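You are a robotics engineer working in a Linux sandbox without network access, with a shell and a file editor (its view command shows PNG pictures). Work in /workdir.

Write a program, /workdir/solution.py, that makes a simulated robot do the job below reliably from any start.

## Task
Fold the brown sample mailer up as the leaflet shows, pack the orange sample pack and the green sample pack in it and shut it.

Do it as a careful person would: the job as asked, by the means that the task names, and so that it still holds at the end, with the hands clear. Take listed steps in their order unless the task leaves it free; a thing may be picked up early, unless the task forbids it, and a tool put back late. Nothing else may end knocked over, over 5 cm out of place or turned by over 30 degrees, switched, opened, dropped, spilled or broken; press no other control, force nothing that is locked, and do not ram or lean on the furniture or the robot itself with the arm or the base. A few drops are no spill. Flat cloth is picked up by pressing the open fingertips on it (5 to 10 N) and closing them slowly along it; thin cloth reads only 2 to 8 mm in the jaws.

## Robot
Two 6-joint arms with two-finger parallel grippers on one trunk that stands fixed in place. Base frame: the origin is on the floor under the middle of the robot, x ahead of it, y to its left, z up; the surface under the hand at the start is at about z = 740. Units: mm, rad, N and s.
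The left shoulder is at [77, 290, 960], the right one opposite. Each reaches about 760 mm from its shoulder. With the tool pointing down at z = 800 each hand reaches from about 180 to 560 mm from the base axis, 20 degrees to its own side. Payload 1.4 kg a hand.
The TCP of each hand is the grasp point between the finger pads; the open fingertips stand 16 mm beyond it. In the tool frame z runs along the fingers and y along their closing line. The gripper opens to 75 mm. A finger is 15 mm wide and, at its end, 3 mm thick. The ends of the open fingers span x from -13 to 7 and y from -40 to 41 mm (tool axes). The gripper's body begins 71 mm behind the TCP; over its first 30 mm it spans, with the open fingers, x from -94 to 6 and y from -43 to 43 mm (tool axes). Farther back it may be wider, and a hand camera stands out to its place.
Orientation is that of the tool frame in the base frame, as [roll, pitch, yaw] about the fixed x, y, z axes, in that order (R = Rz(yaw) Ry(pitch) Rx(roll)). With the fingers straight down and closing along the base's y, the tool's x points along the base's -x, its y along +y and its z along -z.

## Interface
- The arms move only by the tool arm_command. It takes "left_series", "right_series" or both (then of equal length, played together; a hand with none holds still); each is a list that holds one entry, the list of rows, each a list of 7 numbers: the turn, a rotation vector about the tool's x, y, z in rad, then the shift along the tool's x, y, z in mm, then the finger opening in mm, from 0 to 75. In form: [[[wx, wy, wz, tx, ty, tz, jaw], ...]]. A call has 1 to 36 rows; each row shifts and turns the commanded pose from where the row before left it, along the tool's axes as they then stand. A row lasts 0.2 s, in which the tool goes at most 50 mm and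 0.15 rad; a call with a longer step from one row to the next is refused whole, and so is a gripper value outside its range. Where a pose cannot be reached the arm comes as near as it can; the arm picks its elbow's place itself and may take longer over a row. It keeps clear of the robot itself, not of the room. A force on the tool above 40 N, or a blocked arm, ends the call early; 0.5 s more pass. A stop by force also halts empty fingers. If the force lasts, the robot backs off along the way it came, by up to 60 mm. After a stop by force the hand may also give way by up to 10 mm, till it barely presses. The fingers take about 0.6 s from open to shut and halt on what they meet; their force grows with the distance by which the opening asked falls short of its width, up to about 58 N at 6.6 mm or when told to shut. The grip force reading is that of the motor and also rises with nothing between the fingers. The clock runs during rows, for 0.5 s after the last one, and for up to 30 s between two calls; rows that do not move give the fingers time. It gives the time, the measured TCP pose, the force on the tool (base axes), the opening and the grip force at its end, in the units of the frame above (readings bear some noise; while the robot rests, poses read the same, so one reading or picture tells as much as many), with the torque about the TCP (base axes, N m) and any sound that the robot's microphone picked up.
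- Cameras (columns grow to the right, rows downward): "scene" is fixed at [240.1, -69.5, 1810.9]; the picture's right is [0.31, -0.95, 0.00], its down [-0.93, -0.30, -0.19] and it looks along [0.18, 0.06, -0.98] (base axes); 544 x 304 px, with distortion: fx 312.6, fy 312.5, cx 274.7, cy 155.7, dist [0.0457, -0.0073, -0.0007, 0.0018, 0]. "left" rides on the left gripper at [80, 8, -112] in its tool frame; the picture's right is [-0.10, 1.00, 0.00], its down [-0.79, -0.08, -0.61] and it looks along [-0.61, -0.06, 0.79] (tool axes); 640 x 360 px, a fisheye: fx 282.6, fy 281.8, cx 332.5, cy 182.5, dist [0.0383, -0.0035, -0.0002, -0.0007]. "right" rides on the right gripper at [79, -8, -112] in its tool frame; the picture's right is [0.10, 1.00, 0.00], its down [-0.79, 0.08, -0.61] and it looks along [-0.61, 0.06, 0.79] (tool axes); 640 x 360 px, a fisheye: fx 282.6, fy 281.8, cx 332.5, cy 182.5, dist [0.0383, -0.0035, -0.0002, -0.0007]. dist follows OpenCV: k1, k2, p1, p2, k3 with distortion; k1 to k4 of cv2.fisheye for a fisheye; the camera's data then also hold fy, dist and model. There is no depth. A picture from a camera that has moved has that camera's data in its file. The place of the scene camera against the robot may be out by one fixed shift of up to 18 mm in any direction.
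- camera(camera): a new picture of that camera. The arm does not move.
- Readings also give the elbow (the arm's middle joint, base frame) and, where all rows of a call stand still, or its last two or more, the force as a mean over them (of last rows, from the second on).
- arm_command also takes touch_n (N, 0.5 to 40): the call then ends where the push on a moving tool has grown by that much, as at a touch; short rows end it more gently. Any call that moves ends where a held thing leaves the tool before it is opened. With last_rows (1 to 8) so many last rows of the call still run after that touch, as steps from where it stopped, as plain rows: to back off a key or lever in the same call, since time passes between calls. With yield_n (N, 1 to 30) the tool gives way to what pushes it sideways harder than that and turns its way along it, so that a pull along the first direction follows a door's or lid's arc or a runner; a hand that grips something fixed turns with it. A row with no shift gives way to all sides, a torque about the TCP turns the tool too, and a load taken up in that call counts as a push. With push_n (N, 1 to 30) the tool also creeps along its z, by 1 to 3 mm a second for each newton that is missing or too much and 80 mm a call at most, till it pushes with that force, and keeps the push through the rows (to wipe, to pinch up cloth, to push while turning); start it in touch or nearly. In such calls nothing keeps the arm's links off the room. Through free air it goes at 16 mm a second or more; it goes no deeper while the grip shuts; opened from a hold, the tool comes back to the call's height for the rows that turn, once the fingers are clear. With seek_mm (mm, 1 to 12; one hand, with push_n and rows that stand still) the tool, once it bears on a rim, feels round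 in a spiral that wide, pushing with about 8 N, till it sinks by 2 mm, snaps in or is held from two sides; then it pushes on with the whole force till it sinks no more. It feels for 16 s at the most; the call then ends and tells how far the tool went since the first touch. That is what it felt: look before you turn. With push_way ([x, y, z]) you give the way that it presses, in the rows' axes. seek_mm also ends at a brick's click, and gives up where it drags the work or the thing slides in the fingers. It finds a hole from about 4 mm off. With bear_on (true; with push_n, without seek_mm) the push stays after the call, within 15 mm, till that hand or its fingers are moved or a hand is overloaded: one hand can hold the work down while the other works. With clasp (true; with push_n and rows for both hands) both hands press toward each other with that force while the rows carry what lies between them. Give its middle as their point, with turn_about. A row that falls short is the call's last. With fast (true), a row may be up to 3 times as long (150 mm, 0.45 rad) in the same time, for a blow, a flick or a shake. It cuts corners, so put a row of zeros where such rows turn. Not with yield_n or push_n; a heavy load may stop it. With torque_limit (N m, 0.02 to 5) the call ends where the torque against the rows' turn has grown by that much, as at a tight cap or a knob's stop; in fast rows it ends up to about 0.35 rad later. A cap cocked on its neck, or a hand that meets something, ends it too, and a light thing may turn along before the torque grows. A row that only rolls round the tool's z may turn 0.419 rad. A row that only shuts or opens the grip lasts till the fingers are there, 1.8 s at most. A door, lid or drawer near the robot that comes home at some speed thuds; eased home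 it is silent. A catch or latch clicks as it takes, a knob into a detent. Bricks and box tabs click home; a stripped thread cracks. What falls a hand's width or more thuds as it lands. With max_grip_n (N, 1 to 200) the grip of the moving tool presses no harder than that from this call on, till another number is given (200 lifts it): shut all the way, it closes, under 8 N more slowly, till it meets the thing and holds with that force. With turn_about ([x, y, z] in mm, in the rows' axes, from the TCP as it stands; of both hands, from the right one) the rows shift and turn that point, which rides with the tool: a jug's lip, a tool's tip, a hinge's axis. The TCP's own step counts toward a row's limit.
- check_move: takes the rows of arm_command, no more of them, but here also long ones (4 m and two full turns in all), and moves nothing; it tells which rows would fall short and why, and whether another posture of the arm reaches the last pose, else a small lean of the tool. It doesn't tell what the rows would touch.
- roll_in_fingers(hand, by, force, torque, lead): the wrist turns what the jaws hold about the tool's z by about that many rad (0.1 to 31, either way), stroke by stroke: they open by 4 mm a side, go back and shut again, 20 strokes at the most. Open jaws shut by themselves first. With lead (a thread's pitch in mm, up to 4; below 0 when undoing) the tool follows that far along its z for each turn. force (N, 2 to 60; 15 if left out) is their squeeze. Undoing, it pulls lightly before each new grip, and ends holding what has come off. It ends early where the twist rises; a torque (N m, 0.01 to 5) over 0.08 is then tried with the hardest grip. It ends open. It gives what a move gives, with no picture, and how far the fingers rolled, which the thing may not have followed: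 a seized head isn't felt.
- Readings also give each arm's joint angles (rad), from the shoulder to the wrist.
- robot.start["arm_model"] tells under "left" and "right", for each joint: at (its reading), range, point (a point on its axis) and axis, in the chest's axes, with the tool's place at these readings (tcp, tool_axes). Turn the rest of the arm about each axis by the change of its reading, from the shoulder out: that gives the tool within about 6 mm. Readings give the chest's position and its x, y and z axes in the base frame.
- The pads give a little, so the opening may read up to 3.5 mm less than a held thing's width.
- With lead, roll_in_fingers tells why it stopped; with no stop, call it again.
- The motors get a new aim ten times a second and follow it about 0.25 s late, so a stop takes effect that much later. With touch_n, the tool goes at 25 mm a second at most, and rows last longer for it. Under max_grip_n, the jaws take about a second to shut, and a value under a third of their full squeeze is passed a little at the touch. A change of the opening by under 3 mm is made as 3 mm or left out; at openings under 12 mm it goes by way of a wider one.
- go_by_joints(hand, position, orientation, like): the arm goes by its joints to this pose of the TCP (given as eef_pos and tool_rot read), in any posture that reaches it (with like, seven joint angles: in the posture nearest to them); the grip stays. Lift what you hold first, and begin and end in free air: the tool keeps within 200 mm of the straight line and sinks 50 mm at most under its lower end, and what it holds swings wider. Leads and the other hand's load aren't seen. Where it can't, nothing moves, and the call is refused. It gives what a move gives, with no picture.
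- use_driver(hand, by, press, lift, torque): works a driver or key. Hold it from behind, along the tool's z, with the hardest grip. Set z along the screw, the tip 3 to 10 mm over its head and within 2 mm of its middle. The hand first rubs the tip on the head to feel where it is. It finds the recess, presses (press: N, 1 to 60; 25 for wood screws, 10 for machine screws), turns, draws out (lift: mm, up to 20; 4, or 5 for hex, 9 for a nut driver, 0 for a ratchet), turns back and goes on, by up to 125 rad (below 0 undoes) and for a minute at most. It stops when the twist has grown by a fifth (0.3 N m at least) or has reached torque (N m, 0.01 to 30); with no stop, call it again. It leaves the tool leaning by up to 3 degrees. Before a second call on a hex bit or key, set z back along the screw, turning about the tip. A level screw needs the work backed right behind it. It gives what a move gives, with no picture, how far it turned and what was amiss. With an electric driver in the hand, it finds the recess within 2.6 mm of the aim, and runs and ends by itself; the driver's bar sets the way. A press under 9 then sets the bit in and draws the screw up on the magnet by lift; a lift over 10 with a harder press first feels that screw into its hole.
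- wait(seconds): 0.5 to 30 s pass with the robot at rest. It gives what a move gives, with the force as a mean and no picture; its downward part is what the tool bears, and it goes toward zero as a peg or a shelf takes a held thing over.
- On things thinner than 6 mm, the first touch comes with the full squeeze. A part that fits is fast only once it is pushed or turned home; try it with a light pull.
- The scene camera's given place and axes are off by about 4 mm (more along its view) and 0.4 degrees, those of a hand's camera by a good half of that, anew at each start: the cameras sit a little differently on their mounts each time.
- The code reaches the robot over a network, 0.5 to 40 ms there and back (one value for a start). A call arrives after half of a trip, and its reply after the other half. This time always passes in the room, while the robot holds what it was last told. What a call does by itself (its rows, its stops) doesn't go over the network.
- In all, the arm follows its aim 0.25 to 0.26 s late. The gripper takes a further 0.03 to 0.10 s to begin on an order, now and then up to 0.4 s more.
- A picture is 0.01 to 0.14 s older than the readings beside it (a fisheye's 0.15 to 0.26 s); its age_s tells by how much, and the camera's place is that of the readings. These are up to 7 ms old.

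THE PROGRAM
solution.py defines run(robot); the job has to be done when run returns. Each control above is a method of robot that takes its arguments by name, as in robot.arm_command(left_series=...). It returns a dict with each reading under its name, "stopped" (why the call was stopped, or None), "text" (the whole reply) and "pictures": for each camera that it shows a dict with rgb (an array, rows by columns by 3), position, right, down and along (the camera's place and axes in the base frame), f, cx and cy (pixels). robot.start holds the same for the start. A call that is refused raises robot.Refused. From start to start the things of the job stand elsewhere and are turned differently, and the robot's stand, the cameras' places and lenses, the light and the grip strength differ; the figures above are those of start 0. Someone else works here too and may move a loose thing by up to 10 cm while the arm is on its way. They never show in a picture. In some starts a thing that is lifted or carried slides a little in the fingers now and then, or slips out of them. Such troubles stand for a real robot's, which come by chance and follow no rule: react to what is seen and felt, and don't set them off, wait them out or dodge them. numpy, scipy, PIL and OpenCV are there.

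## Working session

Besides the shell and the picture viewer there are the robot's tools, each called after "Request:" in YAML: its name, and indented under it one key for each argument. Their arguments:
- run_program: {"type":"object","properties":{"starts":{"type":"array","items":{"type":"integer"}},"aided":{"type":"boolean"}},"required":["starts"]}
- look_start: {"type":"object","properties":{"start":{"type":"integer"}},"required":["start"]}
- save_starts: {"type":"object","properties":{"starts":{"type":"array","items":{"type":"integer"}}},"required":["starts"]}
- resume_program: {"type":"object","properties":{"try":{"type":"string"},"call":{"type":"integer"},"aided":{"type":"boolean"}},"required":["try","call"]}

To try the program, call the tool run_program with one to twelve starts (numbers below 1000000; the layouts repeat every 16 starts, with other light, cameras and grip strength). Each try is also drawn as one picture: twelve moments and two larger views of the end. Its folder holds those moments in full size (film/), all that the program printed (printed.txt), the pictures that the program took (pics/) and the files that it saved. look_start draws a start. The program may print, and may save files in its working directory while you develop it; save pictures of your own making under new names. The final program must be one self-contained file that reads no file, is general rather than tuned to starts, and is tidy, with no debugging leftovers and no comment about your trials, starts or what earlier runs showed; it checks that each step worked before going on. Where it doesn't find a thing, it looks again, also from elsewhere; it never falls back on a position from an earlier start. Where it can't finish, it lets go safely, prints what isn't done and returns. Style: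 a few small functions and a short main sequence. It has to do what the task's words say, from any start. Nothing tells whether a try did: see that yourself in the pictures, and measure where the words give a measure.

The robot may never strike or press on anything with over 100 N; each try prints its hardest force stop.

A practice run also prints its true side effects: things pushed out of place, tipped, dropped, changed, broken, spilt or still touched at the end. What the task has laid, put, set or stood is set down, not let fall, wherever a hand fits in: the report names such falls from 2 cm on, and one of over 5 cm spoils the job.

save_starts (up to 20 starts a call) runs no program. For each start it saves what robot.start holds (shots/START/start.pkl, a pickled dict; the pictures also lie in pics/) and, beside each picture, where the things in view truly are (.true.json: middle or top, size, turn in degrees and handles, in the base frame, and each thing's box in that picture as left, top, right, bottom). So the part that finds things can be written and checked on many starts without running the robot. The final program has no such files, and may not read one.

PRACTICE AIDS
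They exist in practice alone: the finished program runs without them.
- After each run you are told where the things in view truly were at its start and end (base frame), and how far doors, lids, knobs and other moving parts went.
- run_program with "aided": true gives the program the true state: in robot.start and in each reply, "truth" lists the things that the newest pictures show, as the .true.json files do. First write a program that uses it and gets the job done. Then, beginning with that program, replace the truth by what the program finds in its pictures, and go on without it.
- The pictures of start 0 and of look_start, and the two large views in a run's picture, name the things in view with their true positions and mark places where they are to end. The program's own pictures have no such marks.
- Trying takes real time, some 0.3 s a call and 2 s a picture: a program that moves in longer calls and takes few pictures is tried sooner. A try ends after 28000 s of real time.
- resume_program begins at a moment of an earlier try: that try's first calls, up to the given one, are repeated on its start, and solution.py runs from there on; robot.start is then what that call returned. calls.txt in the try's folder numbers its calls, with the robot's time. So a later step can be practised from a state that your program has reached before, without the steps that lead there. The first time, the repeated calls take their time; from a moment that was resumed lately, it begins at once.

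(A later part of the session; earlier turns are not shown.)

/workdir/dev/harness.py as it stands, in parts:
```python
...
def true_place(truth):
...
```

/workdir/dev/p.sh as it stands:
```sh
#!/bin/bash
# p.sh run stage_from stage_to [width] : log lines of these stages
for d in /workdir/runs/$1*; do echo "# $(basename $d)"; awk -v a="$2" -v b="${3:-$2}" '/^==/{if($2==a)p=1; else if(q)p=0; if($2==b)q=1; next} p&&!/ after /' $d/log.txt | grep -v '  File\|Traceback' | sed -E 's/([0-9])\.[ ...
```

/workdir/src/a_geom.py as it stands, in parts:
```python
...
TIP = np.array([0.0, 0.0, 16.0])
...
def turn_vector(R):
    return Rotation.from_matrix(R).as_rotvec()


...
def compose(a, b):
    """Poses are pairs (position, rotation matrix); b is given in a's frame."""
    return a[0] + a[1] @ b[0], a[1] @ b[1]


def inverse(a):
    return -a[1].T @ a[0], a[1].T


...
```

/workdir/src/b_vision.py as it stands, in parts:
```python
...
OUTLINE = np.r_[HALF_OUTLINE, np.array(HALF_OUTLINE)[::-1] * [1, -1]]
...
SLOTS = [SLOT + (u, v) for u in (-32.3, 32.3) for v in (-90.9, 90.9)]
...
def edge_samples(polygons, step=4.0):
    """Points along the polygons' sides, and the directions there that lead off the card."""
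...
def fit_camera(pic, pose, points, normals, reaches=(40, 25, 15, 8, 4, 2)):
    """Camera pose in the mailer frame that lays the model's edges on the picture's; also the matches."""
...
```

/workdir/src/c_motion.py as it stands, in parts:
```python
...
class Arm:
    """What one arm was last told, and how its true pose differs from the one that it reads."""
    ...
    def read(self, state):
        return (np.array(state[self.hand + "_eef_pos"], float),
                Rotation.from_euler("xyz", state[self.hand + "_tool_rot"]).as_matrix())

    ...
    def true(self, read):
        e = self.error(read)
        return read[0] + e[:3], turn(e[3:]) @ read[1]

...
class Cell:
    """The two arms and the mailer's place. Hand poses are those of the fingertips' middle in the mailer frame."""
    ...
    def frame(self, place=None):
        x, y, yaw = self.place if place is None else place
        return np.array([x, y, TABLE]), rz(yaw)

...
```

Request:
run_program:
  starts: [0,6,10]
  aided: true

```text
start 0: the program ran to its end; ended at 541 s after 362 calls; force stops 1, the hardest at 45 N; side effects: sample mailer is still touched; sample mailer left side is still touched; sample mailer left inner is still touched; sample mailer left roll is still touched; picture: runs/099_start0/film.png
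truly, at the start (base frame, mm): brown sample mailer middle [307.0, -7.0, 741.0], turned -90.0 degrees; orange sample pack middle [333.0, 301.0, 749.0], turned -58.0 degrees; brown sample mailer inside top [311.0, -7.0, 743.0], turned -90.0 degrees; green sample pack middle [406.0, -346.0, 749.0], turned 161.0 degrees; brown sample mailer left outer wall middle [306.0, 123.0, 741.0], turned to 0.0 degrees (shut 90.0, open 0.0); brown sample mailer left wall top middle [306.0, 158.0, 741.0], turned to 0.0 degrees (shut 90.0, open 0.0); brown sample mailer right wall top middle [308.0, -172.0, 741.0], turned to 0.0 degrees (shut 90.0, open 0.0); brown sample mailer right inner wall middle [308.0, -206.0, 741.0], turned to 0.0 degrees (shut 90.0, open 0.0); brown sample mailer right outer wall middle [308.0, -137.0, 741.0], turned to 0.0 degrees (shut 90.0, open 0.0); brown sample mailer left inner wall middle [306.0, 192.0, 741.0], turned to 0.0 degrees (shut 90.0, open 0.0); brown sample mailer right back ear middle [400.0, -129.0, 741.0], turned to 0.0 degrees (shut 90.0, open 0.0); brown sample mailer left back ear middle [398.0, 116.0, 741.0], turned to 0.0 degrees (shut 90.0, open 0.0); brown sample mailer left front ear middle [215.0, 115.0, 741.0], turned to -0.0 degrees (shut 90.0, open 0.0); brown sample mailer right front ear middle [216.0, -130.0, 741.0], turned to -0.0 degrees (shut 90.0, open 0.0); brown sample mailer right lid wing middle [493.0, -116.0, 741.0], turned to 0.0 degrees (shut 90.0, open 0.0); brown sample mailer back wall middle [400.0, -6.0, 741.0], turned to -0.0 degrees (shut 90.0, open 0.0)
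truly, at the end (base frame, mm): brown sample mailer middle [389.0, -13.0, 741.0], turned -87.0 degrees; orange sample pack middle [370.0, 436.0, 749.0], turned 0.0 degrees; brown sample mailer inside top [393.0, -13.0, 743.0], turned -87.0 degrees; green sample pack middle [404.0, -380.0, 749.0], turned 179.0 degrees; brown sample mailer left outer wall middle [384.0, 85.0, 773.0], turned to 90.3 degrees (shut 90.0, open 0.0); brown sample mailer left back ear middle [418.0, 83.0, 772.0], turned to 89.8 degrees (shut 90.0, open 0.0); brown sample mailer left inner wall middle [384.0, 78.0, 776.0], turned to 110.8 degrees (shut 90.0, open 0.0); brown sample mailer left wall top middle [384.0, 81.0, 806.0], turned to 69.3 degrees (shut 90.0, open 0.0); brown sample mailer left front ear middle [348.0, 80.0, 773.0], turned to 89.8 degrees (shut 90.0, open 0.0); brown sample mailer right front ear middle [359.0, -108.0, 773.0], turned to 94.1 degrees (shut 90.0, open 0.0); brown sample mailer front wall middle [326.0, -17.0, 773.0], turned to 86.4 degrees (shut 90.0, open 0.0); brown sample mailer right back ear middle [428.0, -106.0, 772.0], turned to 90.3 degrees (shut 90.0, open 0.0); brown sample mailer back wall middle [451.0, -10.0, 773.0], turned to 90.2 degrees (shut 90.0, open 0.0); brown sample mailer right outer wall middle [397.0, -143.0, 742.0], turned to 0.0 degrees (shut 90.0, open 0.0); brown sample mailer left lid wing middle [486.0, 103.0, 849.0], turned to 0.4 degrees (shut 90.0, open 0.0); brown sample mailer right wall top middle [398.0, -178.0, 742.0], turned to 0.1 degrees (shut 90.0, open 0.0)
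truly, parts that move: brown sample mailer left outer wall turns from 90 (shut) to 0 (open) degrees: 0 at the start, -0.1 to 90.6 on the way, 90.3 at the end; brown sample mailer left wall top turns from 90 (shut) to 0 (open) degrees: 0 at the start, -0.5 to 78 on the way, 69.3 at the end; brown sample mailer right wall top turns from 90 (shut) to 0 (open) degrees: 0 at the start, 0 to 0.3 on the way, 0.1 at the end; brown sample mailer right inner wall turns from 90 (shut) to 0 (open) degrees: 0 at the start, 0 to 3.1 on the way, 3.1 at the end; brown sample mailer right outer wall turns from 90 (shut) to 0 (open) degrees: 0 at the start, 0 to 0.7 on the way, 0 at the end; brown sample mailer left inner wall turns from 90 (shut) to 0 (open) degrees: 0 at the start, 0 to 129.8 on the way, 110.8 at the end; brown sample mailer right back ear turns from 90 (shut) to 0 (open) degrees: 0 at the start, -78.9 to 153.4 on the way, 90.3 at the end; brown sample mailer left back ear turns from 90 (shut) to 0 (open) degrees: 0 at the start, -78.9 to 155.5 on the way, 89.8 at the end
File "solution.py", line 416, in play
<run_path>.Failed: a move was stopped: stopped in row 2 (left hand): the force on the tool passed its limit at 45 N (the readings are from after the stop); the

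start 6: the program ran to its end; ended at 386 s after 267 calls; force stops 1, the hardest at 40 N; side effects: sample mailer is still touched; picture: runs/099_start6/film.png
truly, at the start (base frame, mm): brown sample mailer middle [453.0, -95.0, 741.0], turned -147.0 degrees; orange sample pack middle [387.0, 337.0, 749.0], turned 98.0 degrees; brown sample mailer inside top [455.0, -98.0, 743.0], turned -147.0 degrees; green sample pack middle [380.0, -372.0, 749.0], turned 84.0 degrees; brown sample mailer front wall middle [402.0, -17.0, 741.0], turned to 0.0 degrees (shut 90.0, open 0.0); brown sample mailer right front ear middle [300.0, -85.0, 741.0], turned to -0.0 degrees (shut 90.0, open 0.0); brown sample mailer right inner wall middle [287.0, -204.0, 741.0], turned to 0.0 degrees (shut 90.0, open 0.0); brown sample mailer right wall top middle [315.0, -185.0, 741.0], turned to 0.0 degrees (shut 90.0, open 0.0); brown sample mailer left front ear middle [505.0, 49.0, 741.0], turned to -0.0 degrees (shut 90.0, open 0.0); brown sample mailer right outer wall middle [344.0, -166.0, 741.0], turned to 0.0 degrees (shut 90.0, open 0.0); brown sample mailer right back ear middle [401.0, -239.0, 741.0], turned to 0.0 degrees (shut 90.0, open 0.0); brown sample mailer right lid wing middle [462.0, -311.0, 741.0], turned to 0.0 degrees (shut 90.0, open 0.0); brown sample mailer back wall middle [504.0, -173.0, 741.0], turned to -0.0 degrees (shut 90.0, open 0.0); brown sample mailer left outer wall middle [562.0, -24.0, 741.0], turned to 0.0 degrees (shut 90.0, open 0.0); brown sample mailer left wall top middle [591.0, -5.0, 741.0], turned to 0.0 degrees (shut 90.0, open 0.0); brown sample mailer lid middle [554.0, -249.0, 741.0], turned to 0.0 degrees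 (shut 90.0, open 0.0)
truly, at the end (base frame, mm): brown sample mailer middle [431.0, 2.0, 741.0], turned -71.0 degrees; orange sample pack middle [356.0, 430.0, 749.0], turned 1.0 degrees; brown sample mailer inside top [435.0, 4.0, 743.0], turned -71.0 degrees; green sample pack middle [397.0, -381.0, 749.0], turned 0.0 degrees; brown sample mailer right inner wall middle [497.0, -186.0, 746.0], turned to 8.2 degrees (shut 90.0, open 0.0); brown sample mailer left outer wall middle [389.0, 125.0, 742.0], turned to 0.1 degrees (shut 90.0, open 0.0); brown sample mailer right wall top middle [485.0, -153.0, 742.0], turned to -0.1 degrees (shut 90.0, open 0.0); brown sample mailer back wall middle [492.0, 24.0, 773.0], turned to 84.3 degrees (shut 90.0, open 0.0); brown sample mailer left back ear middle [472.0, 138.0, 770.0], turned to -43.5 degrees (shut 90.0, open 0.0); brown sample mailer left wall top middle [377.0, 158.0, 742.0], turned to -0.5 degrees (shut 90.0, open 0.0); brown sample mailer right back ear middle [548.0, -79.0, 770.0], turned to -43.5 degrees (shut 90.0, open 0.0); brown sample mailer right outer wall middle [474.0, -120.0, 742.0], turned to 0.1 degrees (shut 90.0, open 0.0); brown sample mailer left front ear middle [307.0, 89.0, 754.0], turned to 0.0 degrees (shut 90.0, open 0.0); brown sample mailer front wall middle [346.0, -27.0, 754.0], turned to 24.0 degrees (shut 90.0, open 0.0); brown sample mailer right lid wing middle [575.0, -65.0, 845.0], turned to 0.0 degrees (shut 90.0, open 0.0); brown sample mailer left inner wall middle [366.0, 189.0, 750.0], turned to 15.7 degrees (shut 90.0, open 0.0)
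truly, parts that move: brown sample mailer front wall turns from 90 (shut) to 0 (open) degrees: 0 at the start, 0 to 45.6 on the way, 24 at the end; brown sample mailer right front ear turns from 90 (shut) to 0 (open) degrees: -0 at the start, -0 to -0 on the way, 0 at the end; brown sample mailer right inner wall turns from 90 (shut) to 0 (open) degrees: 0 at the start, 0 to 8.2 on the way, 8.2 at the end; brown sample mailer right wall top turns from 90 (shut) to 0 (open) degrees: 0 at the start, -0.2 to 0.4 on the way, -0.1 at the end; brown sample mailer left front ear turns from 90 (shut) to 0 (open) degrees: -0 at the start, -0 to -0 on the way, 0 at the end; brown sample mailer right outer wall turns from 90 (shut) to 0 (open) degrees: 0 at the start, 0 to 1 on the way, 0.1 at the end; brown sample mailer right back ear turns from 90 (shut) to 0 (open) degrees: 0 at the start, -78.3 to 0 on the way, -43.5 at the end; brown sample mailer right lid wing turns from 90 (shut) to 0 (open) degrees: 0 at the start, 0 to 0 on the way, 0 at the end
File "solution.py", line 416, in play
<run_path>.Failed: a move was stopped: stopped in row 6 (right hand): the force on the tool passed its limit at 40 N (the readings are from after the stop); the

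start 10: the program ran to its end; ended at 707 s after 479 calls; force stops 0; side effects: none; picture: runs/099_start10/film.png
truly, at the start (base frame, mm): brown sample mailer middle [390.0, 101.0, 741.0], turned -78.0 degrees; orange sample pack middle [412.0, 478.0, 749.0], turned 130.0 degrees; brown sample mailer inside top [394.0, 102.0, 743.0], turned -78.0 degrees; green sample pack middle [466.0, -183.0, 749.0], turned 16.0 degrees; brown sample mailer right front ear middle [327.0, -39.0, 741.0], turned to -0.0 degrees (shut 90.0, open 0.0); brown sample mailer left outer wall middle [362.0, 228.0, 741.0], turned to 0.0 degrees (shut 90.0, open 0.0); brown sample mailer left wall top middle [355.0, 262.0, 741.0], turned to 0.0 degrees (shut 90.0, open 0.0); brown sample mailer left front ear middle [275.0, 200.0, 741.0], turned to -0.0 degrees (shut 90.0, open 0.0); brown sample mailer left inner wall middle [347.0, 295.0, 741.0], turned to 0.0 degrees (shut 90.0, open 0.0); brown sample mailer front wall middle [300.0, 81.0, 741.0], turned to 0.0 degrees (shut 90.0, open 0.0); brown sample mailer right outer wall middle [419.0, -26.0, 741.0], turned to 0.0 degrees (shut 90.0, open 0.0); brown sample mailer right wall top middle [426.0, -60.0, 741.0], turned to 0.0 degrees (shut 90.0, open 0.0); brown sample mailer left back ear middle [454.0, 240.0, 741.0], turned to 0.0 degrees (shut 90.0, open 0.0); brown sample mailer right inner wall middle [433.0, -94.0, 741.0], turned to 0.0 degrees (shut 90.0, open 0.0); brown sample mailer back wall middle [481.0, 121.0, 741.0], turned to -0.0 degrees (shut 90.0, open 0.0); brown sample mailer right back ear middle [506.0, 1.0, 741.0], turned to 0.0 degrees (shut 90.0, open 0.0)
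truly, at the end (base frame, mm): brown sample mailer middle [360.0, -120.0, 741.0], turned -80.0 degrees; orange sample pack middle [349.0, 93.0, 749.0], turned -99.0 degrees; brown sample mailer inside top [364.0, -119.0, 743.0], turned -80.0 degrees; green sample pack middle [359.0, -136.0, 752.0], turned 101.0 degrees; brown sample mailer left inner wall middle [333.0, 32.0, 807.0], turned to 68.1 degrees (shut 90.0, open 0.0); brown sample mailer left wall top middle [333.0, 34.0, 775.0], turned to 1.5 degrees (shut 90.0, open 0.0); brown sample mailer left outer wall middle [338.0, 4.0, 757.0], turned to 29.7 degrees (shut 90.0, open 0.0); brown sample mailer left front ear middle [248.0, -15.0, 742.0], turned to 0.1 degrees (shut 90.0, open 0.0); brown sample mailer left back ear middle [429.0, 16.0, 742.0], turned to 1.2 degrees (shut 90.0, open 0.0); brown sample mailer front wall middle [268.0, -136.0, 742.0], turned to 0.4 degrees (shut 90.0, open 0.0); brown sample mailer back wall middle [452.0, -104.0, 741.0], turned to -0.0 degrees (shut 90.0, open 0.0); brown sample mailer right outer wall middle [382.0, -248.0, 742.0], turned to 0.0 degrees (shut 90.0, open 0.0); brown sample mailer right wall top middle [388.0, -282.0, 742.0], turned to 0.8 degrees (shut 90.0, open 0.0); brown sample mailer right back ear middle [471.0, -225.0, 742.0], turned to 1.0 degrees (shut 90.0, open 0.0); brown sample mailer left lid wing middle [523.0, 21.0, 742.0], turned to 0.9 degrees (shut 90.0, open 0.0); brown sample mailer right inner wall middle [394.0, -316.0, 742.0], turned to 0.8 degrees (shut 90.0, open 0.0)
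truly, parts that move: brown sample mailer right front ear turns from 90 (shut) to 0 (open) degrees: -0 at the start, -0 to 0.9 on the way, 0.9 at the end; brown sample mailer left outer wall turns from 90 (shut) to 0 (open) degrees: 0 at the start, -0.1 to 72.9 on the way, 29.7 at the end; brown sample mailer left wall top turns from 90 (shut) to 0 (open) degrees: 0 at the start, -0.2 to 10.9 on the way, 1.5 at the end; brown sample mailer left front ear turns from 90 (shut) to 0 (open) degrees: -0 at the start, -0 to 0.1 on the way, 0.1 at the end; brown sample mailer left inner wall turns from 90 (shut) to 0 (open) degrees: 0 at the start, 0 to 114.8 on the way, 68.1 at the end; brown sample mailer front wall turns from 90 (shut) to 0 (open) degrees: 0 at the start, -0.3 to 5.3 on the way, 0.4 at the end; brown sample mailer right outer wall turns from 90 (shut) to 0 (open) degrees: 0 at the start, 0 to 1.4 on the way, 0 at the end; brown sample mailer right wall top turns from 90 (shut) to 0 (open) degrees: 0 at the start, -0.1 to 0.9 on the way, 0.8 at the end
tion.py", line 805, in tuck
  File "solution.py", line 719, in clamp
  File "solution.py", line 421, in go
  File "solution.py", line 416, in play
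<run_path>.Failed: a move was stopped: out of reach
```

```bash
cd /workdir && dev/p.sh 099 drag front0 140 | grep -v " up:\| down:"; dev/p.sh 099_start[06] back2 front1 170 | grep -v "out:\|dwelt"
```

```text
# 099_start0
[31 1] [41 6];[10 -1] [24 5];[-17 6] [-28 -11];[-17 5] [-27 -10];[-17 7] [-29 -9];[-14 6] [-19 -7];[-9 4] [-14 -8];
70 dragged: L[-3 103 0] e[-4 3 -4] f[3 -2 14] g0/42 R[-6 -99 0] e[-6 0 -4] f[8 5 18] g0/39 |[-0 8 -3]| 
75 LOOK: |[-1 8 -4]| 
[-5 -6] [6 -6];[-6 -7] [6 -6];[-7 -7] [7 -7];[-7 -8] [7 -7];[-5 -6] [5 -5];[-4 -4] [3 -4];[-4 -4] [4 -4];
86 dragged: L[-10 98 3] e[-6 -1 -1] f[3 4 12] g0/38 R[4 -105 2] e[0 -5 -2] f[-4 4 14] g0/45 |[-0 -1 0]| 
91 LOOK: |[-1 -2 1]| 
101 shut: L[-15 199 -1] e[-5 7 -3] f[0 0 28] g66/12 |[0 1 -0]| 
103 rolled: L[-14 187 20] e[-4 -2 -4] f[-1 -2 29] g61/11 |[0 0 -0]| Lt=2 Li=42
111 LOOK: |[0 2 0]| Li=15
120 shut: R[-16 -199 -3] e[-6 -6 -5] f[0 -5 31] g67/12 |[0 0 -0]| Li=15
122 rolled: R[-15 -177 12] e[-5 12 -12] f[-3 6 25] g37/0 |[0 -3 -0]| Li=15 Ri=2
130 LOOK: |[1 -12 0]| Li=15 Ri=2
140 shut: R[-95 28 -4] e[-8 -6 -7] f[-3 -3 32] g66/12 |[-1 0 -0]| Li=15 Ri=2
142 rolled: R[-79 31 18] e[2 -3 -9] f[3 -2 28] g59/14 |[-0 0 -0]| Li=15 Ri=2 F=46
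150 LOOK: |[-1 1 0]| Li=15 Ri=2
# 099_start10
[13 -33] [-2 -11];[11 -29] [-1 -5];[-18 19] [1 3];[-15 19] [1 3];[-15 20] [1 3];[-13 19] [1 3];[-8 17] [2 1];
69 dragged: L[2 95 -0] e[-8 -4 -5] f[5 -7 16] g0/38 R[-16 -102 -1] e[-5 -3 -5] f[-4 -1 4] g0/33 |[-2 29 8]| 
74 LOOK: |[-2 32 9]| 
[17 -25] [-6 -12];[14 -21] [-3 -6];[-3 -5] [1 3];[-10 3] [2 6];[-11 4] [2 6];[-12 5] [2 6];[-13 5] [3 6];
85 dragged: L[14 91 1] e[6 -7 -3] f[3 4 11] g0/35 R[-17 -109 -1] e[-9 -9 -6] f[-4 -3 6] g0/35 |[6 6 0]| 
90 LOOK: |[5 7 1]| 
[-2 -4] [-7 -4];[-2 -5] [-7 -4];[-2 -5] [-7 -5];[-2 -5] [-7 -5];[-3 -6] [-8 -6];[-3 -5] [-5 -4];[-2 -4] [-1 -3];
101 dragged: L[-2 101 1] e[-3 1 -3] f[4 3 19] g0/38 R[-15 -108 -3] e[-15 -8 -7] f[3 3 12] g0/33 |[0 3 -0]| 
106 LOOK: |[1 3 -1]| 
116 shut: L[-14 197 -3] e[-4 4 -5] f[0 0 28] g69/7 |[-0 0 0]| 
118 rolled: L[-14 183 16] e[-4 -6 -8] f[0 -4 29] g62/11 |[-0 0 0]| Lt=3 Li=40
126 LOOK: |[0 5 0]| Li=16
135 shut: R[-14 -208 -4] e[-4 -15 -6] f[0 0 25] g42/7 |[-0 0 0]| Li=16
137 rolled: R[-19 -177 2] e[-9 12 -23] f[-2 -3 6] g1/0 |[-4 6 -1]| Li=16
145 LOOK: |[-4 9 -2]| Li=16
155 shut: R[-103 28 -6] e[-16 -6 -9] f[2 0 27] g56/7 |[0 -0 -0]| Li=16
157 rolled: R[-70 31 1] e[11 -3 -26] f[0 2 12] g0/2 |[-2 -1 0]| Li=16
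165 LOOK: |[-1 -1 0]| Li=16
# 099_start6
[-11 3] [17 24];[-8 1] [16 22];[-2 -5] [-15 -19];[-1 -4] [-14 -19];[-1 -5] [-15 -19];[1 -4] [-8 -14];[3 -3] [-2 -9];
67 dragged: L[-56 83 1] e[-8 -4 -3] f[1 0 6] g0/42 R[41 -90 -1] e[-6 -3 -6] f[3 6 14] g0/43 |[5 -22 -19]| 
72 LOOK: |[5 -22 -19]| 
[-17 8] [23 13];[-12 4] [16 8];[-5 -0] [-6 -5];[-4 -1] [-16 -11];[-2 -3] [-16 -10];[-2 -2] [-13 -9];[0 -2] [-9 -8];
83 dragged: L[-28 101 0] e[-11 2 -4] f[4 -2 10] g0/43 R[17 -100 -0] e[0 -2 -5] f[3 2 13] g0/36 |[-5 -2 -6]| 
88 LOOK: |[-6 -2 -6]| 
[-5 2] [15 2];[-5 1] [16 3];[-4 1] [14 3];[-4 -0] [-13 -4];[-4 0] [-19 -6];[-4 0] [-18 -7];[-3 1] [-15 -6];
99 dragged: L[-11 101 0] e[-6 2 -4] f[3 0 11] g0/43 R[11 -100 -1] e[6 -0 -5] f[5 4 10] g0/43 |[-4 -1 -4]| 
104 LOOK: |[-5 -1 -4]| 
[-2 1] [10 3];[-2 1] [10 3];[-2 1] [11 4];[-2 1] [11 4];[-1 0] [-18 -8];[-1 -0] [-19 -10];[-1 0] [-18 -10];
115 dragged: L[-7 103 0] e[-4 3 -3] f[2 -3 12] g0/39 R[11 -97 0] e[8 2 -4] f[5 3 8] g0/38 |[-2 -0 -2]| 
120 LOOK: |[-3 0 -3]| 
[-2 0] [7 0];[-2 0] [8 1];[-2 0] [8 1];[-2 0] [9 1];[-2 0] [9 1];[-1 0] [3 1];[-1 -1] [-3 0];
131 dragged: L[-6 104 0] e[-4 4 -4] f[4 -3 11] g0/41 R[10 -101 0] e[7 -1 -3] f[-4 1 7] g0/43 |[2 0 0]| 
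136 LOOK: |[2 1 0]| 
144 shut: L[-12 198 -2] e[-2 6 -5] f[1 -1 24] g69/9 |[1 -3 0]| 
146 rolled: L[-12 186 19] e[-2 -3 -5] f[0 -2 28] g64/8 |[1 -3 0]| Lt=2 Li=40
154 LOOK: |[1 -4 1]| Li=15
163 shut: R[-14 -195 -3] e[-4 -2 -5] f[2 -1 23] g68/14 |[0 0 -0]| Li=15
165 rolled: R[-13 -180 15] e[-3 9 -10] f[0 4 24] g51/0 |[0 0 -0]| Li=15 Ri=8
173 LOOK: |[0 -4 0]| Li=15 Ri=8
183 shut: R[-100 28 -7] e[-13 -6 -10] f[0 0 27] g68/12 |[4 0 -0]| Li=15 Ri=8
185 rolled: R[-81 30 18] e[0 -4 -9] f[2 2 26] g59/9 |[4 0 -0]| Li=15 Ri=8 F=45
193 LOOK: |[5 1 -1]| Li=15 Ri=8
# 099_start0
88:-8/6 98:6/4 108:7/6 118:-6/8 128:-2/6 138:1/5 148:5/6 158:7/8 164:3/12 164:3/13 164:3/15 164:2/16 164:2/17 
179 over: L[9 66 93] e[-5 -1 -1] f[6 3 24] g2/58 |[-3 -0 0]| F=12 B=161 LBe=-78 RBe=-78 lid=-83
192 LOOK: |[-1 -2 -1]| Li=15 Ri=2 LBe=-45 RBe=-45 lid=-40 Lw=1
195 hold: L[7 50 -3] e[-13 5 -10] f[0 2 27] g0/45 |[-0 0 -0]| Li=15 F=12 B=89 LBe=-45 RBe=-45 lid=-40 Lw=1
198 over: R[-26 -25 38] e[0 -0 0] f[-8 -1 5] g0/44 |[0 0 -0]| Li=15 F=136 B=89 LFe=-2 RFe=-2 LBe=-45 RBe=-45 lid=-40 Lw=1
14 13 12 12 12 12 11 10 11 10 9 9 8 8 7 5 6 6 7 5 219 pressed: R[-51 -28 10] e[-33 -3 -14] f[-5 2 15] g0/44 |[0 0 -0]| Li=15 F=140 B=89 LFe=-17 RFe=-17 LBe=-45 lid=-40 Lw
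# 099_start6
88:-8/6 98:7/4 108:9/6 108:1/8 118:-7/9 128:-5/7 138:1/5 148:5/6 158:8/8 164:7/12 164:2/16 164:2/17 
221 over: L[8 67 94] e[-6 -1 -0] f[3 7 17] g2/56 |[-7 -2 1]| F=11 B=161 LBe=-78 RBe=-78 lid=-83 T=-2
234 LOOK: |[-6 -3 0]| Li=15 Ri=8 LBe=-43 RBe=-43 lid=-40 Lw=1 T=-1
237 hold: L[7 52 -3] e[-12 7 -9] f[1 0 28] g0/39 |[0 0 0]| Li=15 F=11 B=88 LBe=-43 RBe=-43 lid=-40 Lw=1
240 over: R[-68 -49 18] e[-40 -24 -19] f[-15 -8 7] g0/43 |[39 9 15]| Li=15 F=26 B=84 LBe=-43 lid=-42 Lw=1
-5 242 pressed: R[-63 -54 0] e[-46 -29 -23] f[-13 -7 4] g0/43 |[45 12 19]| Li=15 F=9 B=84 LBe=-43 lid=-42 Lw=1
```

```bash
cd /workdir && grep -n "^def " dev/exp_old.py | cut -d'(' -f1 | sed 's/def //' | tr '\n' ' '; for r in 024 025 026 027 028 029 030 031 032 033; do echo "# $r $(grep -h '^==' runs/$r*/printed.txt | cut -d' ' -f2 | tr '\n' ' ' | cut -c1-150) max:" $(grep -oh ' \(F\|Li\|Ri\|Lo\|Ro\|T\)=[0-9]*' runs/$r*/printed.txt | sort -t= -k2 -n | tail -1); done
```

```text
2:begin 9:press_test 19:at 20:hold 24:scoop_test 37:touch 43:fold_test 54:fold_test 67:crease_test 88:probe 93:probe_test 97:rand_R 102:via 105:goto_read 107:probe 112:collide_map 140:look_arm 145:crease_test 167:sync 169:lift_test 183:drag_test 187:sn 188:cs 189:crease_test 213:pinch_test 225:crease_test 250:ear_test 260:flap_test 269:spat_test 280:spat_test 292:begin 297:sn 298:cs 299:sync 301:at 302:hold 306:drag 315:spat_test 326:tab_lift 333:under_front 337:tab_lift 344:under_front 348:pinch2 360:set_test 372:stiff_test # 024 tab_lift  max:
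# 025 tab_lift under_front  max:
# 026 pinch2  max: Li=46
# 027 set_test  max: Lo=140
# 028 stiff_test  max:
# 029 front_pinch seesaw  max: F=47
# 030 front_sweep  max: F=143
# 031 up(c,'right') up(c,'left') back1  max: F=73
# 032 up(c,'right') up(c,'left') inner_pinches back1 back2 ears(c,'left') ears(c,'right') side(c,'left')  max: Li=101
# 033 inner_pinches front0 back1 back2 front1 ears(c,'right') ears(c,'left') rails(c,'left')  max: F=137
```

```bash
cd /workdir && cat dev/load.py; cat > dev/data.py <<'EOF'
exec(open('/workdir/dev/load.py').read()); exec(open('/workdir/dev/harness.py').read())
import sys,glob
def cell_of(P):
    d,arms,st=pickle.loads(P['cell']); c=Cell.__new__(Cell); c.__dict__.update(d); c.state=st; c.arms={}
    for h in arms: a=Arm.__new__(Arm); a.__dict__.update(arms[h]); c.arms[h]=a
    return c
def pics(r): return pickle.load(open(glob.glob(f'/workdir/runs/{r}*')[0]+'/pics.pkl','rb'))
EOF
cat > dev/calerr.py <<'EOF'
exec(open('/workdir/dev/data.py').read())
pts,nr=edge_samples([OUTLINE]+SLOTS); k=abs(pts[:,1])<165; pts,nr=pts[k],nr[k]
lo,hi=int(sys.argv[1]),int(sys.argv[2])
for r in sys.argv[3:]:
  for P in pics(r):
    if P['cam']=='scene' or not lo<=P['n']<=hi or not any(t['name']=='brown sample mailer' for t in P['truth']): continue
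    c=cell_of(P); a=c.arms[P['cam']]; F=c.frame(true_place(P['truth'])); T=compose(inverse(F),a.true(a.read(c.state)))
    if T[0][2]>200 and len(sys.argv)>4: continue
    pose,m=fit_camera(P['pic'],compose(T,a.mount),pts,nr,(15,8,4,2)); T2=compose(pose,inverse(a.mount))
    print(r,P['n'],P['cam'][0],(T[0]+T[1]@TIP).round(),'true-model tip',T2[0]+T2[1]@TIP-T[0]-T[1]@TIP,'rot',np.degrees(turn_vector(T2[1]@T[1].T)),len(m[0]))
EOF
python3 dev/calerr.py 90 175 099_start0 099_start6 099_start10
```

```text
import glob,sys,json
for _f in sorted(glob.glob('/workdir/src/*.py'))+['/workdir/dev/harness.py']: exec(compile(open(_f).read(),_f,'exec'))
099_start0 103 l [-15. 187.  21.] true-model tip [ 4.7 -0.4  4. ] rot [-0.7 -0.8 -0.8] 59
099_start0 107 l [-13. 196.  73.] true-model tip [ 4.6 -1.9 -0.1] rot [ 0.2 -0.3 -0. ] 169
099_start0 122 r [ -15. -175.   13.] true-model tip [ 1.8 -4.4  3.3] rot [ 1.2 -0.5  0.3] 45
099_start0 126 r [  -9. -187.   73.] true-model tip [-0.4 -2.2 -2.4] rot [-1.4 -0.4 -1.3] 169
099_start0 142 r [-80.  30.  19.] true-model tip [-30.4  25.9  -6.9] rot [ -2.   -5.8 -10.8] 36
099_start0 146 r [-95.  33.  72.] true-model tip [-4.7  4.9 -3.8] rot [-0.5  1.6 -0.9] 91
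099_start0 156 l [196.  69.  65.] true-model tip [ 0. -0.  0.] rot [0. 0. 0.] 0
099_start0 159 l [197.  69.  64.] true-model tip [ 0. -0. -0.] rot [ 0.  0. -0.] 0
099_start0 162 l [ 85.  66. 143.] true-model tip [ -1.6 -11.6 -46.3] rot [-2.4  8.9  3. ] 50
099_start0 164 l [ 81.  66. 142.] true-model tip [-31.2 -10.1  30.1] rot [  0.6 -11.7  -2. ] 42
099_start6 146 l [-12. 190.  20.] true-model tip [-5.5 -2.4  5.9] rot [-0.6 -0.2  0.8] 50
099_start6 150 l [ -8. 206.  73.] true-model tip [-5.7 -0.8 -1.1] rot [ 2.4 -0.4  1.8] 158
099_start6 165 r [ -12. -181.   15.] true-model tip [ 2.  -3.8  7.1] rot [-0.4  1.3  0.5] 34
099_start6 169 r [  -8. -195.   73.] true-model tip [ 3.1 -1.  -0.9] rot [-2.1 -0.8 -0.1] 168
099_start10 118 l [-13. 183.  17.] true-model tip [1.9 3.7 7.9] rot [-0.4 -0.7  0.3] 52
099_start10 122 l [ -8. 195.  73.] true-model tip [ 0.9  3.2 -2.6] rot [ 3.  -0.9  1.1] 146
099_start10 137 r [ -10. -183.    2.] true-model tip [ 6.5  3.  -2.8] rot [6.6 0.2 0.7] 17
099_start10 141 r [  -1. -207.   72.] true-model tip [8.1 2.6 2.6] rot [ 0.2 -1.  -0.2] 158
099_start10 157 r [-68.  33.   1.] true-model tip [ 1.6 -1.5  7.4] rot [-0.1  1.3 -0. ] 77
099_start10 161 r [-96.  36.  74.] true-model tip [-0.4 -1.9  0.2] rot [0.8 3.4 0.7] 131
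099_start10 171 l [193.  65.  66.] true-model tip [ 0.4 -4.5  5.4] rot [-0.6  3.   0.7] 105
099_start10 174 l [195.  67.  65.] true-model tip [-0.5 -5.5  8.3] rot [-0.1 -0.3  0.1] 94
```

```bash
cd /workdir && for r in 099_start0 099_start6 099_start10; do python3 dev/calerr.py 0 92 $r | sed 's/099_start//; s/true-model tip//' | awk '$NF>80' | sed -E 's/ +/ /g'; done
```

```text
0 4 l [ 31. 63. 124.] [ 4.1 1.3 -0.8] rot [ 0.9 1.2 -2.8] 189
0 6 l [ 20. 23. 110.] [ 5.4 0.3 -0.6] rot [ 0.3 2.7 -2.6] 170
0 8 l [ 33. 51. 118.] [4.4 0.9 0.2] rot [ 0.1 1.2 -2.8] 213
0 10 l [ 32. -8. 100.] [5.7 3.2 0.4] rot [-0.4 1.7 -2.8] 120
0 12 l [ 8. 12. 106.] [ 0.5 2.8 -3.5] rot [ 1.2 1.1 -3.1] 220
0 14 l [50. 7. 99.] [ 1.1 1.7 -0.6] rot [-0.3 0.8 -2.9] 201
0 17 r [ 30. -65. 121.] [ 0.7 9.7 -2.8] rot [ 1.1 -1.6 1.8] 177
0 19 r [ 26. -13. 111.] [-2.3 11.3 -8.1] rot [ 2.2 -0.6 1.9] 182
0 21 r [ 31. -52. 119.] [ 0.7 7.2 -6.5] rot [ 1. -2. 2.] 211
0 23 r [ 30. 9. 100.] [ 0.5 7.7 -6.5] rot [ 2.1 -1.5 2.1] 137
0 25 r [ 10. -11. 106.] [-0.8 8.9 -0.5] rot [ 0.6 -1.9 2. ] 236
0 27 r [ 49. -7. 101.] [-0.4 7.5 -2.6] rot [ 1.2 -2.2 2. ] 241
0 35 l [ 26. 308. 8.] [ 4. -4.2 0.8] rot [-0.6 0.8 -0.8] 192
0 41 l [ 63. 449. 74.] [20.6 -8. -4. ] rot [-0.9 -1.2 -0.9] 145
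0 57 r [ 100. -379. 73.] [ 2.3 5.9 -7.2] rot [ 0.7 -0.7 -0.6] 138
0 73 l [ 5. 215. 227.] [ 7. -2.4 0.5] rot [-0.1 0.6 -0.6] 293
0 74 r [ 30. -224. 224.] [-2.1 3. 1.9] rot [ 0.3 0.2 -1. ] 305
0 89 l [ 19. 224. 223.] [ 5.3 -2.7 0.6] rot [-0.1 0.7 -0.2] 292
0 90 r [ 11. -216. 228.] [-0.9 2.7 1.7] rot [ 0.4 0.1 -0.6] 304
6 4 l [-67. 24. 124.] [-3.5 5. -0.5] rot [-1.4 1.6 -0.3] 231
6 6 l [-168. -1. 109.] [-0.7 6.6 1.1] rot [-2.2 2.1 -0. ] 181
6 8 l [-120. 18. 120.] [-1.2 5.3 2.4] rot [-1.2 1.4 -0.3] 145
6 10 l [-135. -4. 99.] [-1.5 5.9 3.4] rot [-2.2 1.9 -0.3] 270
6 12 l [ 14. -19. 104.] [-3.7 8.2 -3.3] rot [-1.7 2.4 -0.7] 189
6 14 l [ -8. 12. 100.] [-3.4 4.2 0.7] rot [-1.7 1.6 -0.7] 199
6 17 r [ 90. -39. 124.] [ 3.6 -5.6 -3.4] rot [-5. 2. -1.3] 210
6 19 r [ 36. -19. 111.] [ 7.6 -3.8 0.4] rot [-4.1 0.8 -1.1] 178
6 21 r [ 75. -60. 117.] [ 4.2 -1. 3.2] rot [-4.9 1.8 -1.2] 235
6 23 r [ 29. -35. 99.] [ 6.3 -1.4 3.4] rot [-4.7 1.3 -1.3] 230
6 25 r [ 32. -31. 105.] [ 3.6 -0.1 -5.3] rot [-5.2 2.3 -0.6] 119
6 27 r [50. 6. 99.] [ 4.8 0.9 -1.4] rot [-4.3 2.1 -0.7] 110
6 42 l [-494. 222. 75.] [ 2.8 -6.9 -4.1] rot [ 0.1 -0.2 0.9] 144
6 48 r [ 189. -214. 7.] [-9.9 -0.5 2.5] rot [0.4 0.6 0.3] 186
6 54 r [ 219. -197. 74.] [ 0.3 6.8 -5.2] rot [ 0.6 -1. 0.6] 203
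6 70 l [-69. 231. 227.] [-2.2 -1.3 -2.2] rot [0. 0.9 1. ] 271
6 71 r [ 75. -181. 225.] [2.9 2.8 1.4] rot [ 0.3 -1.2 0.1] 247
6 86 l [ 1. 221. 225.] [-2.7 0.5 -2. ] rot [0.2 0.8 1.4] 293
6 87 r [ 45. -213. 225.] [4.7 2.6 0.9] rot [ 0. -1.2 0.5] 324
10 4 l [ 47. 61. 125.] [ 1.3 1.5 -3.7] rot [-0.9 4.5 2.7] 197
10 6 l [ 32. 1. 110.] [ 2.6 3.6 -6.4] rot [-0.8 4. 3. ] 191
10 8 l [ 47. 51. 118.] [ 6.2 1.8 -0.5] rot [-0.7 4. 3.1] 217
10 10 l [ 31. -6. 100.] [ 6.3 6.3 -0.3] rot [-1.2 3.7 2.9] 142
10 12 l [ 13. 20. 105.] [ 1.6 6.2 -2.6] rot [-1.1 4.5 1.9] 175
10 14 l [51. 5. 99.] [3.4 5.4 1.1] rot [-1.1 3.7 2.4] 212
10 17 r [ 17. -60. 125.] [ 0.8 -3.6 -1.4] rot [-0.8 2.1 -0.4] 247
10 19 r [ -71. -116. 111.] [ 2.2 -2.8 -0.8] rot [-0.6 2.3 -0.6] 192
10 21 r [-16. -87. 121.] [ 3.8 -1.2 1.1] rot [-0.7 1.8 -0.2] 167
10 23 r [-47. -83. 99.] [ 5.8 -3.3 -1.3] rot [-0.8 2.4 -0.4] 274
10 25 r [ 7. -3. 105.] [ 7.7 -8.6 -5.6] rot [-1.2 2.6 -0.3] 241
10 27 r [ 49. -8. 101.] [ 7.9 -6. -2.9] rot [-0.4 2. -0. ] 223
10 40 l [ 55. 336. 73.] [ 5.5 -2.3 -2.5] rot [-0.3 -1.3 0.9] 138
10 50 r [ 9. -293. 5.] [8.8 4.5 4.2] rot [ 1.1 -1. 0.6] 105
10 56 r [ -88. -480. 72.] [21.6 5.6 -5.9] rot [ 0.8 -2.1 0.4] 121
10 72 l [ 47. 180. 224.] [ 1.3 -2.6 0.7] rot [ 0.1 -0.3 0.8] 283
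10 73 r [ -23. -251. 224.] [ 8.4 -1.4 1.9] rot [0.6 0.3 0.2] 276
10 88 l [ 16. 213. 223.] [ 1.2 -2.6 0.6] rot [ 0.2 -0.3 0.7] 314
10 89 r [ 8. -228. 226.] [ 7.3 -1.2 2.3] rot [0.6 0.5 0. ] 299
```

```bash
cd /workdir && cat > dev/v1.py <<'EOF'
exec(open('/workdir/dev/data.py').read())
L=[P for P in pics('099_start0') if getattr(cell_of(P),'free',None)]
print([P['n'] for P in L[::3]])
rows=[]
for k in (len(L)//3-7,len(L)//3-1):
    r=[]
    for P in L[3*k:3*k+3]:
        im=P['pic']['rgb'][...,::-1]
        r.append(cv2.resize(im[60:260,150:400],(450,360),interpolation=cv2.INTER_CUBIC) if P['cam']=='scene' else im[::-1,::-1][:,70:570])
    rows.append(np.hstack(r))
cv2.imwrite('v/a.png',np.vstack(rows))
EOF
python3 dev/v1.py
```

```text
[73, 89, 109, 128, 148, 190, 228, 240, 254, 260, 272, 285, 297, 312, 324, 329]
```

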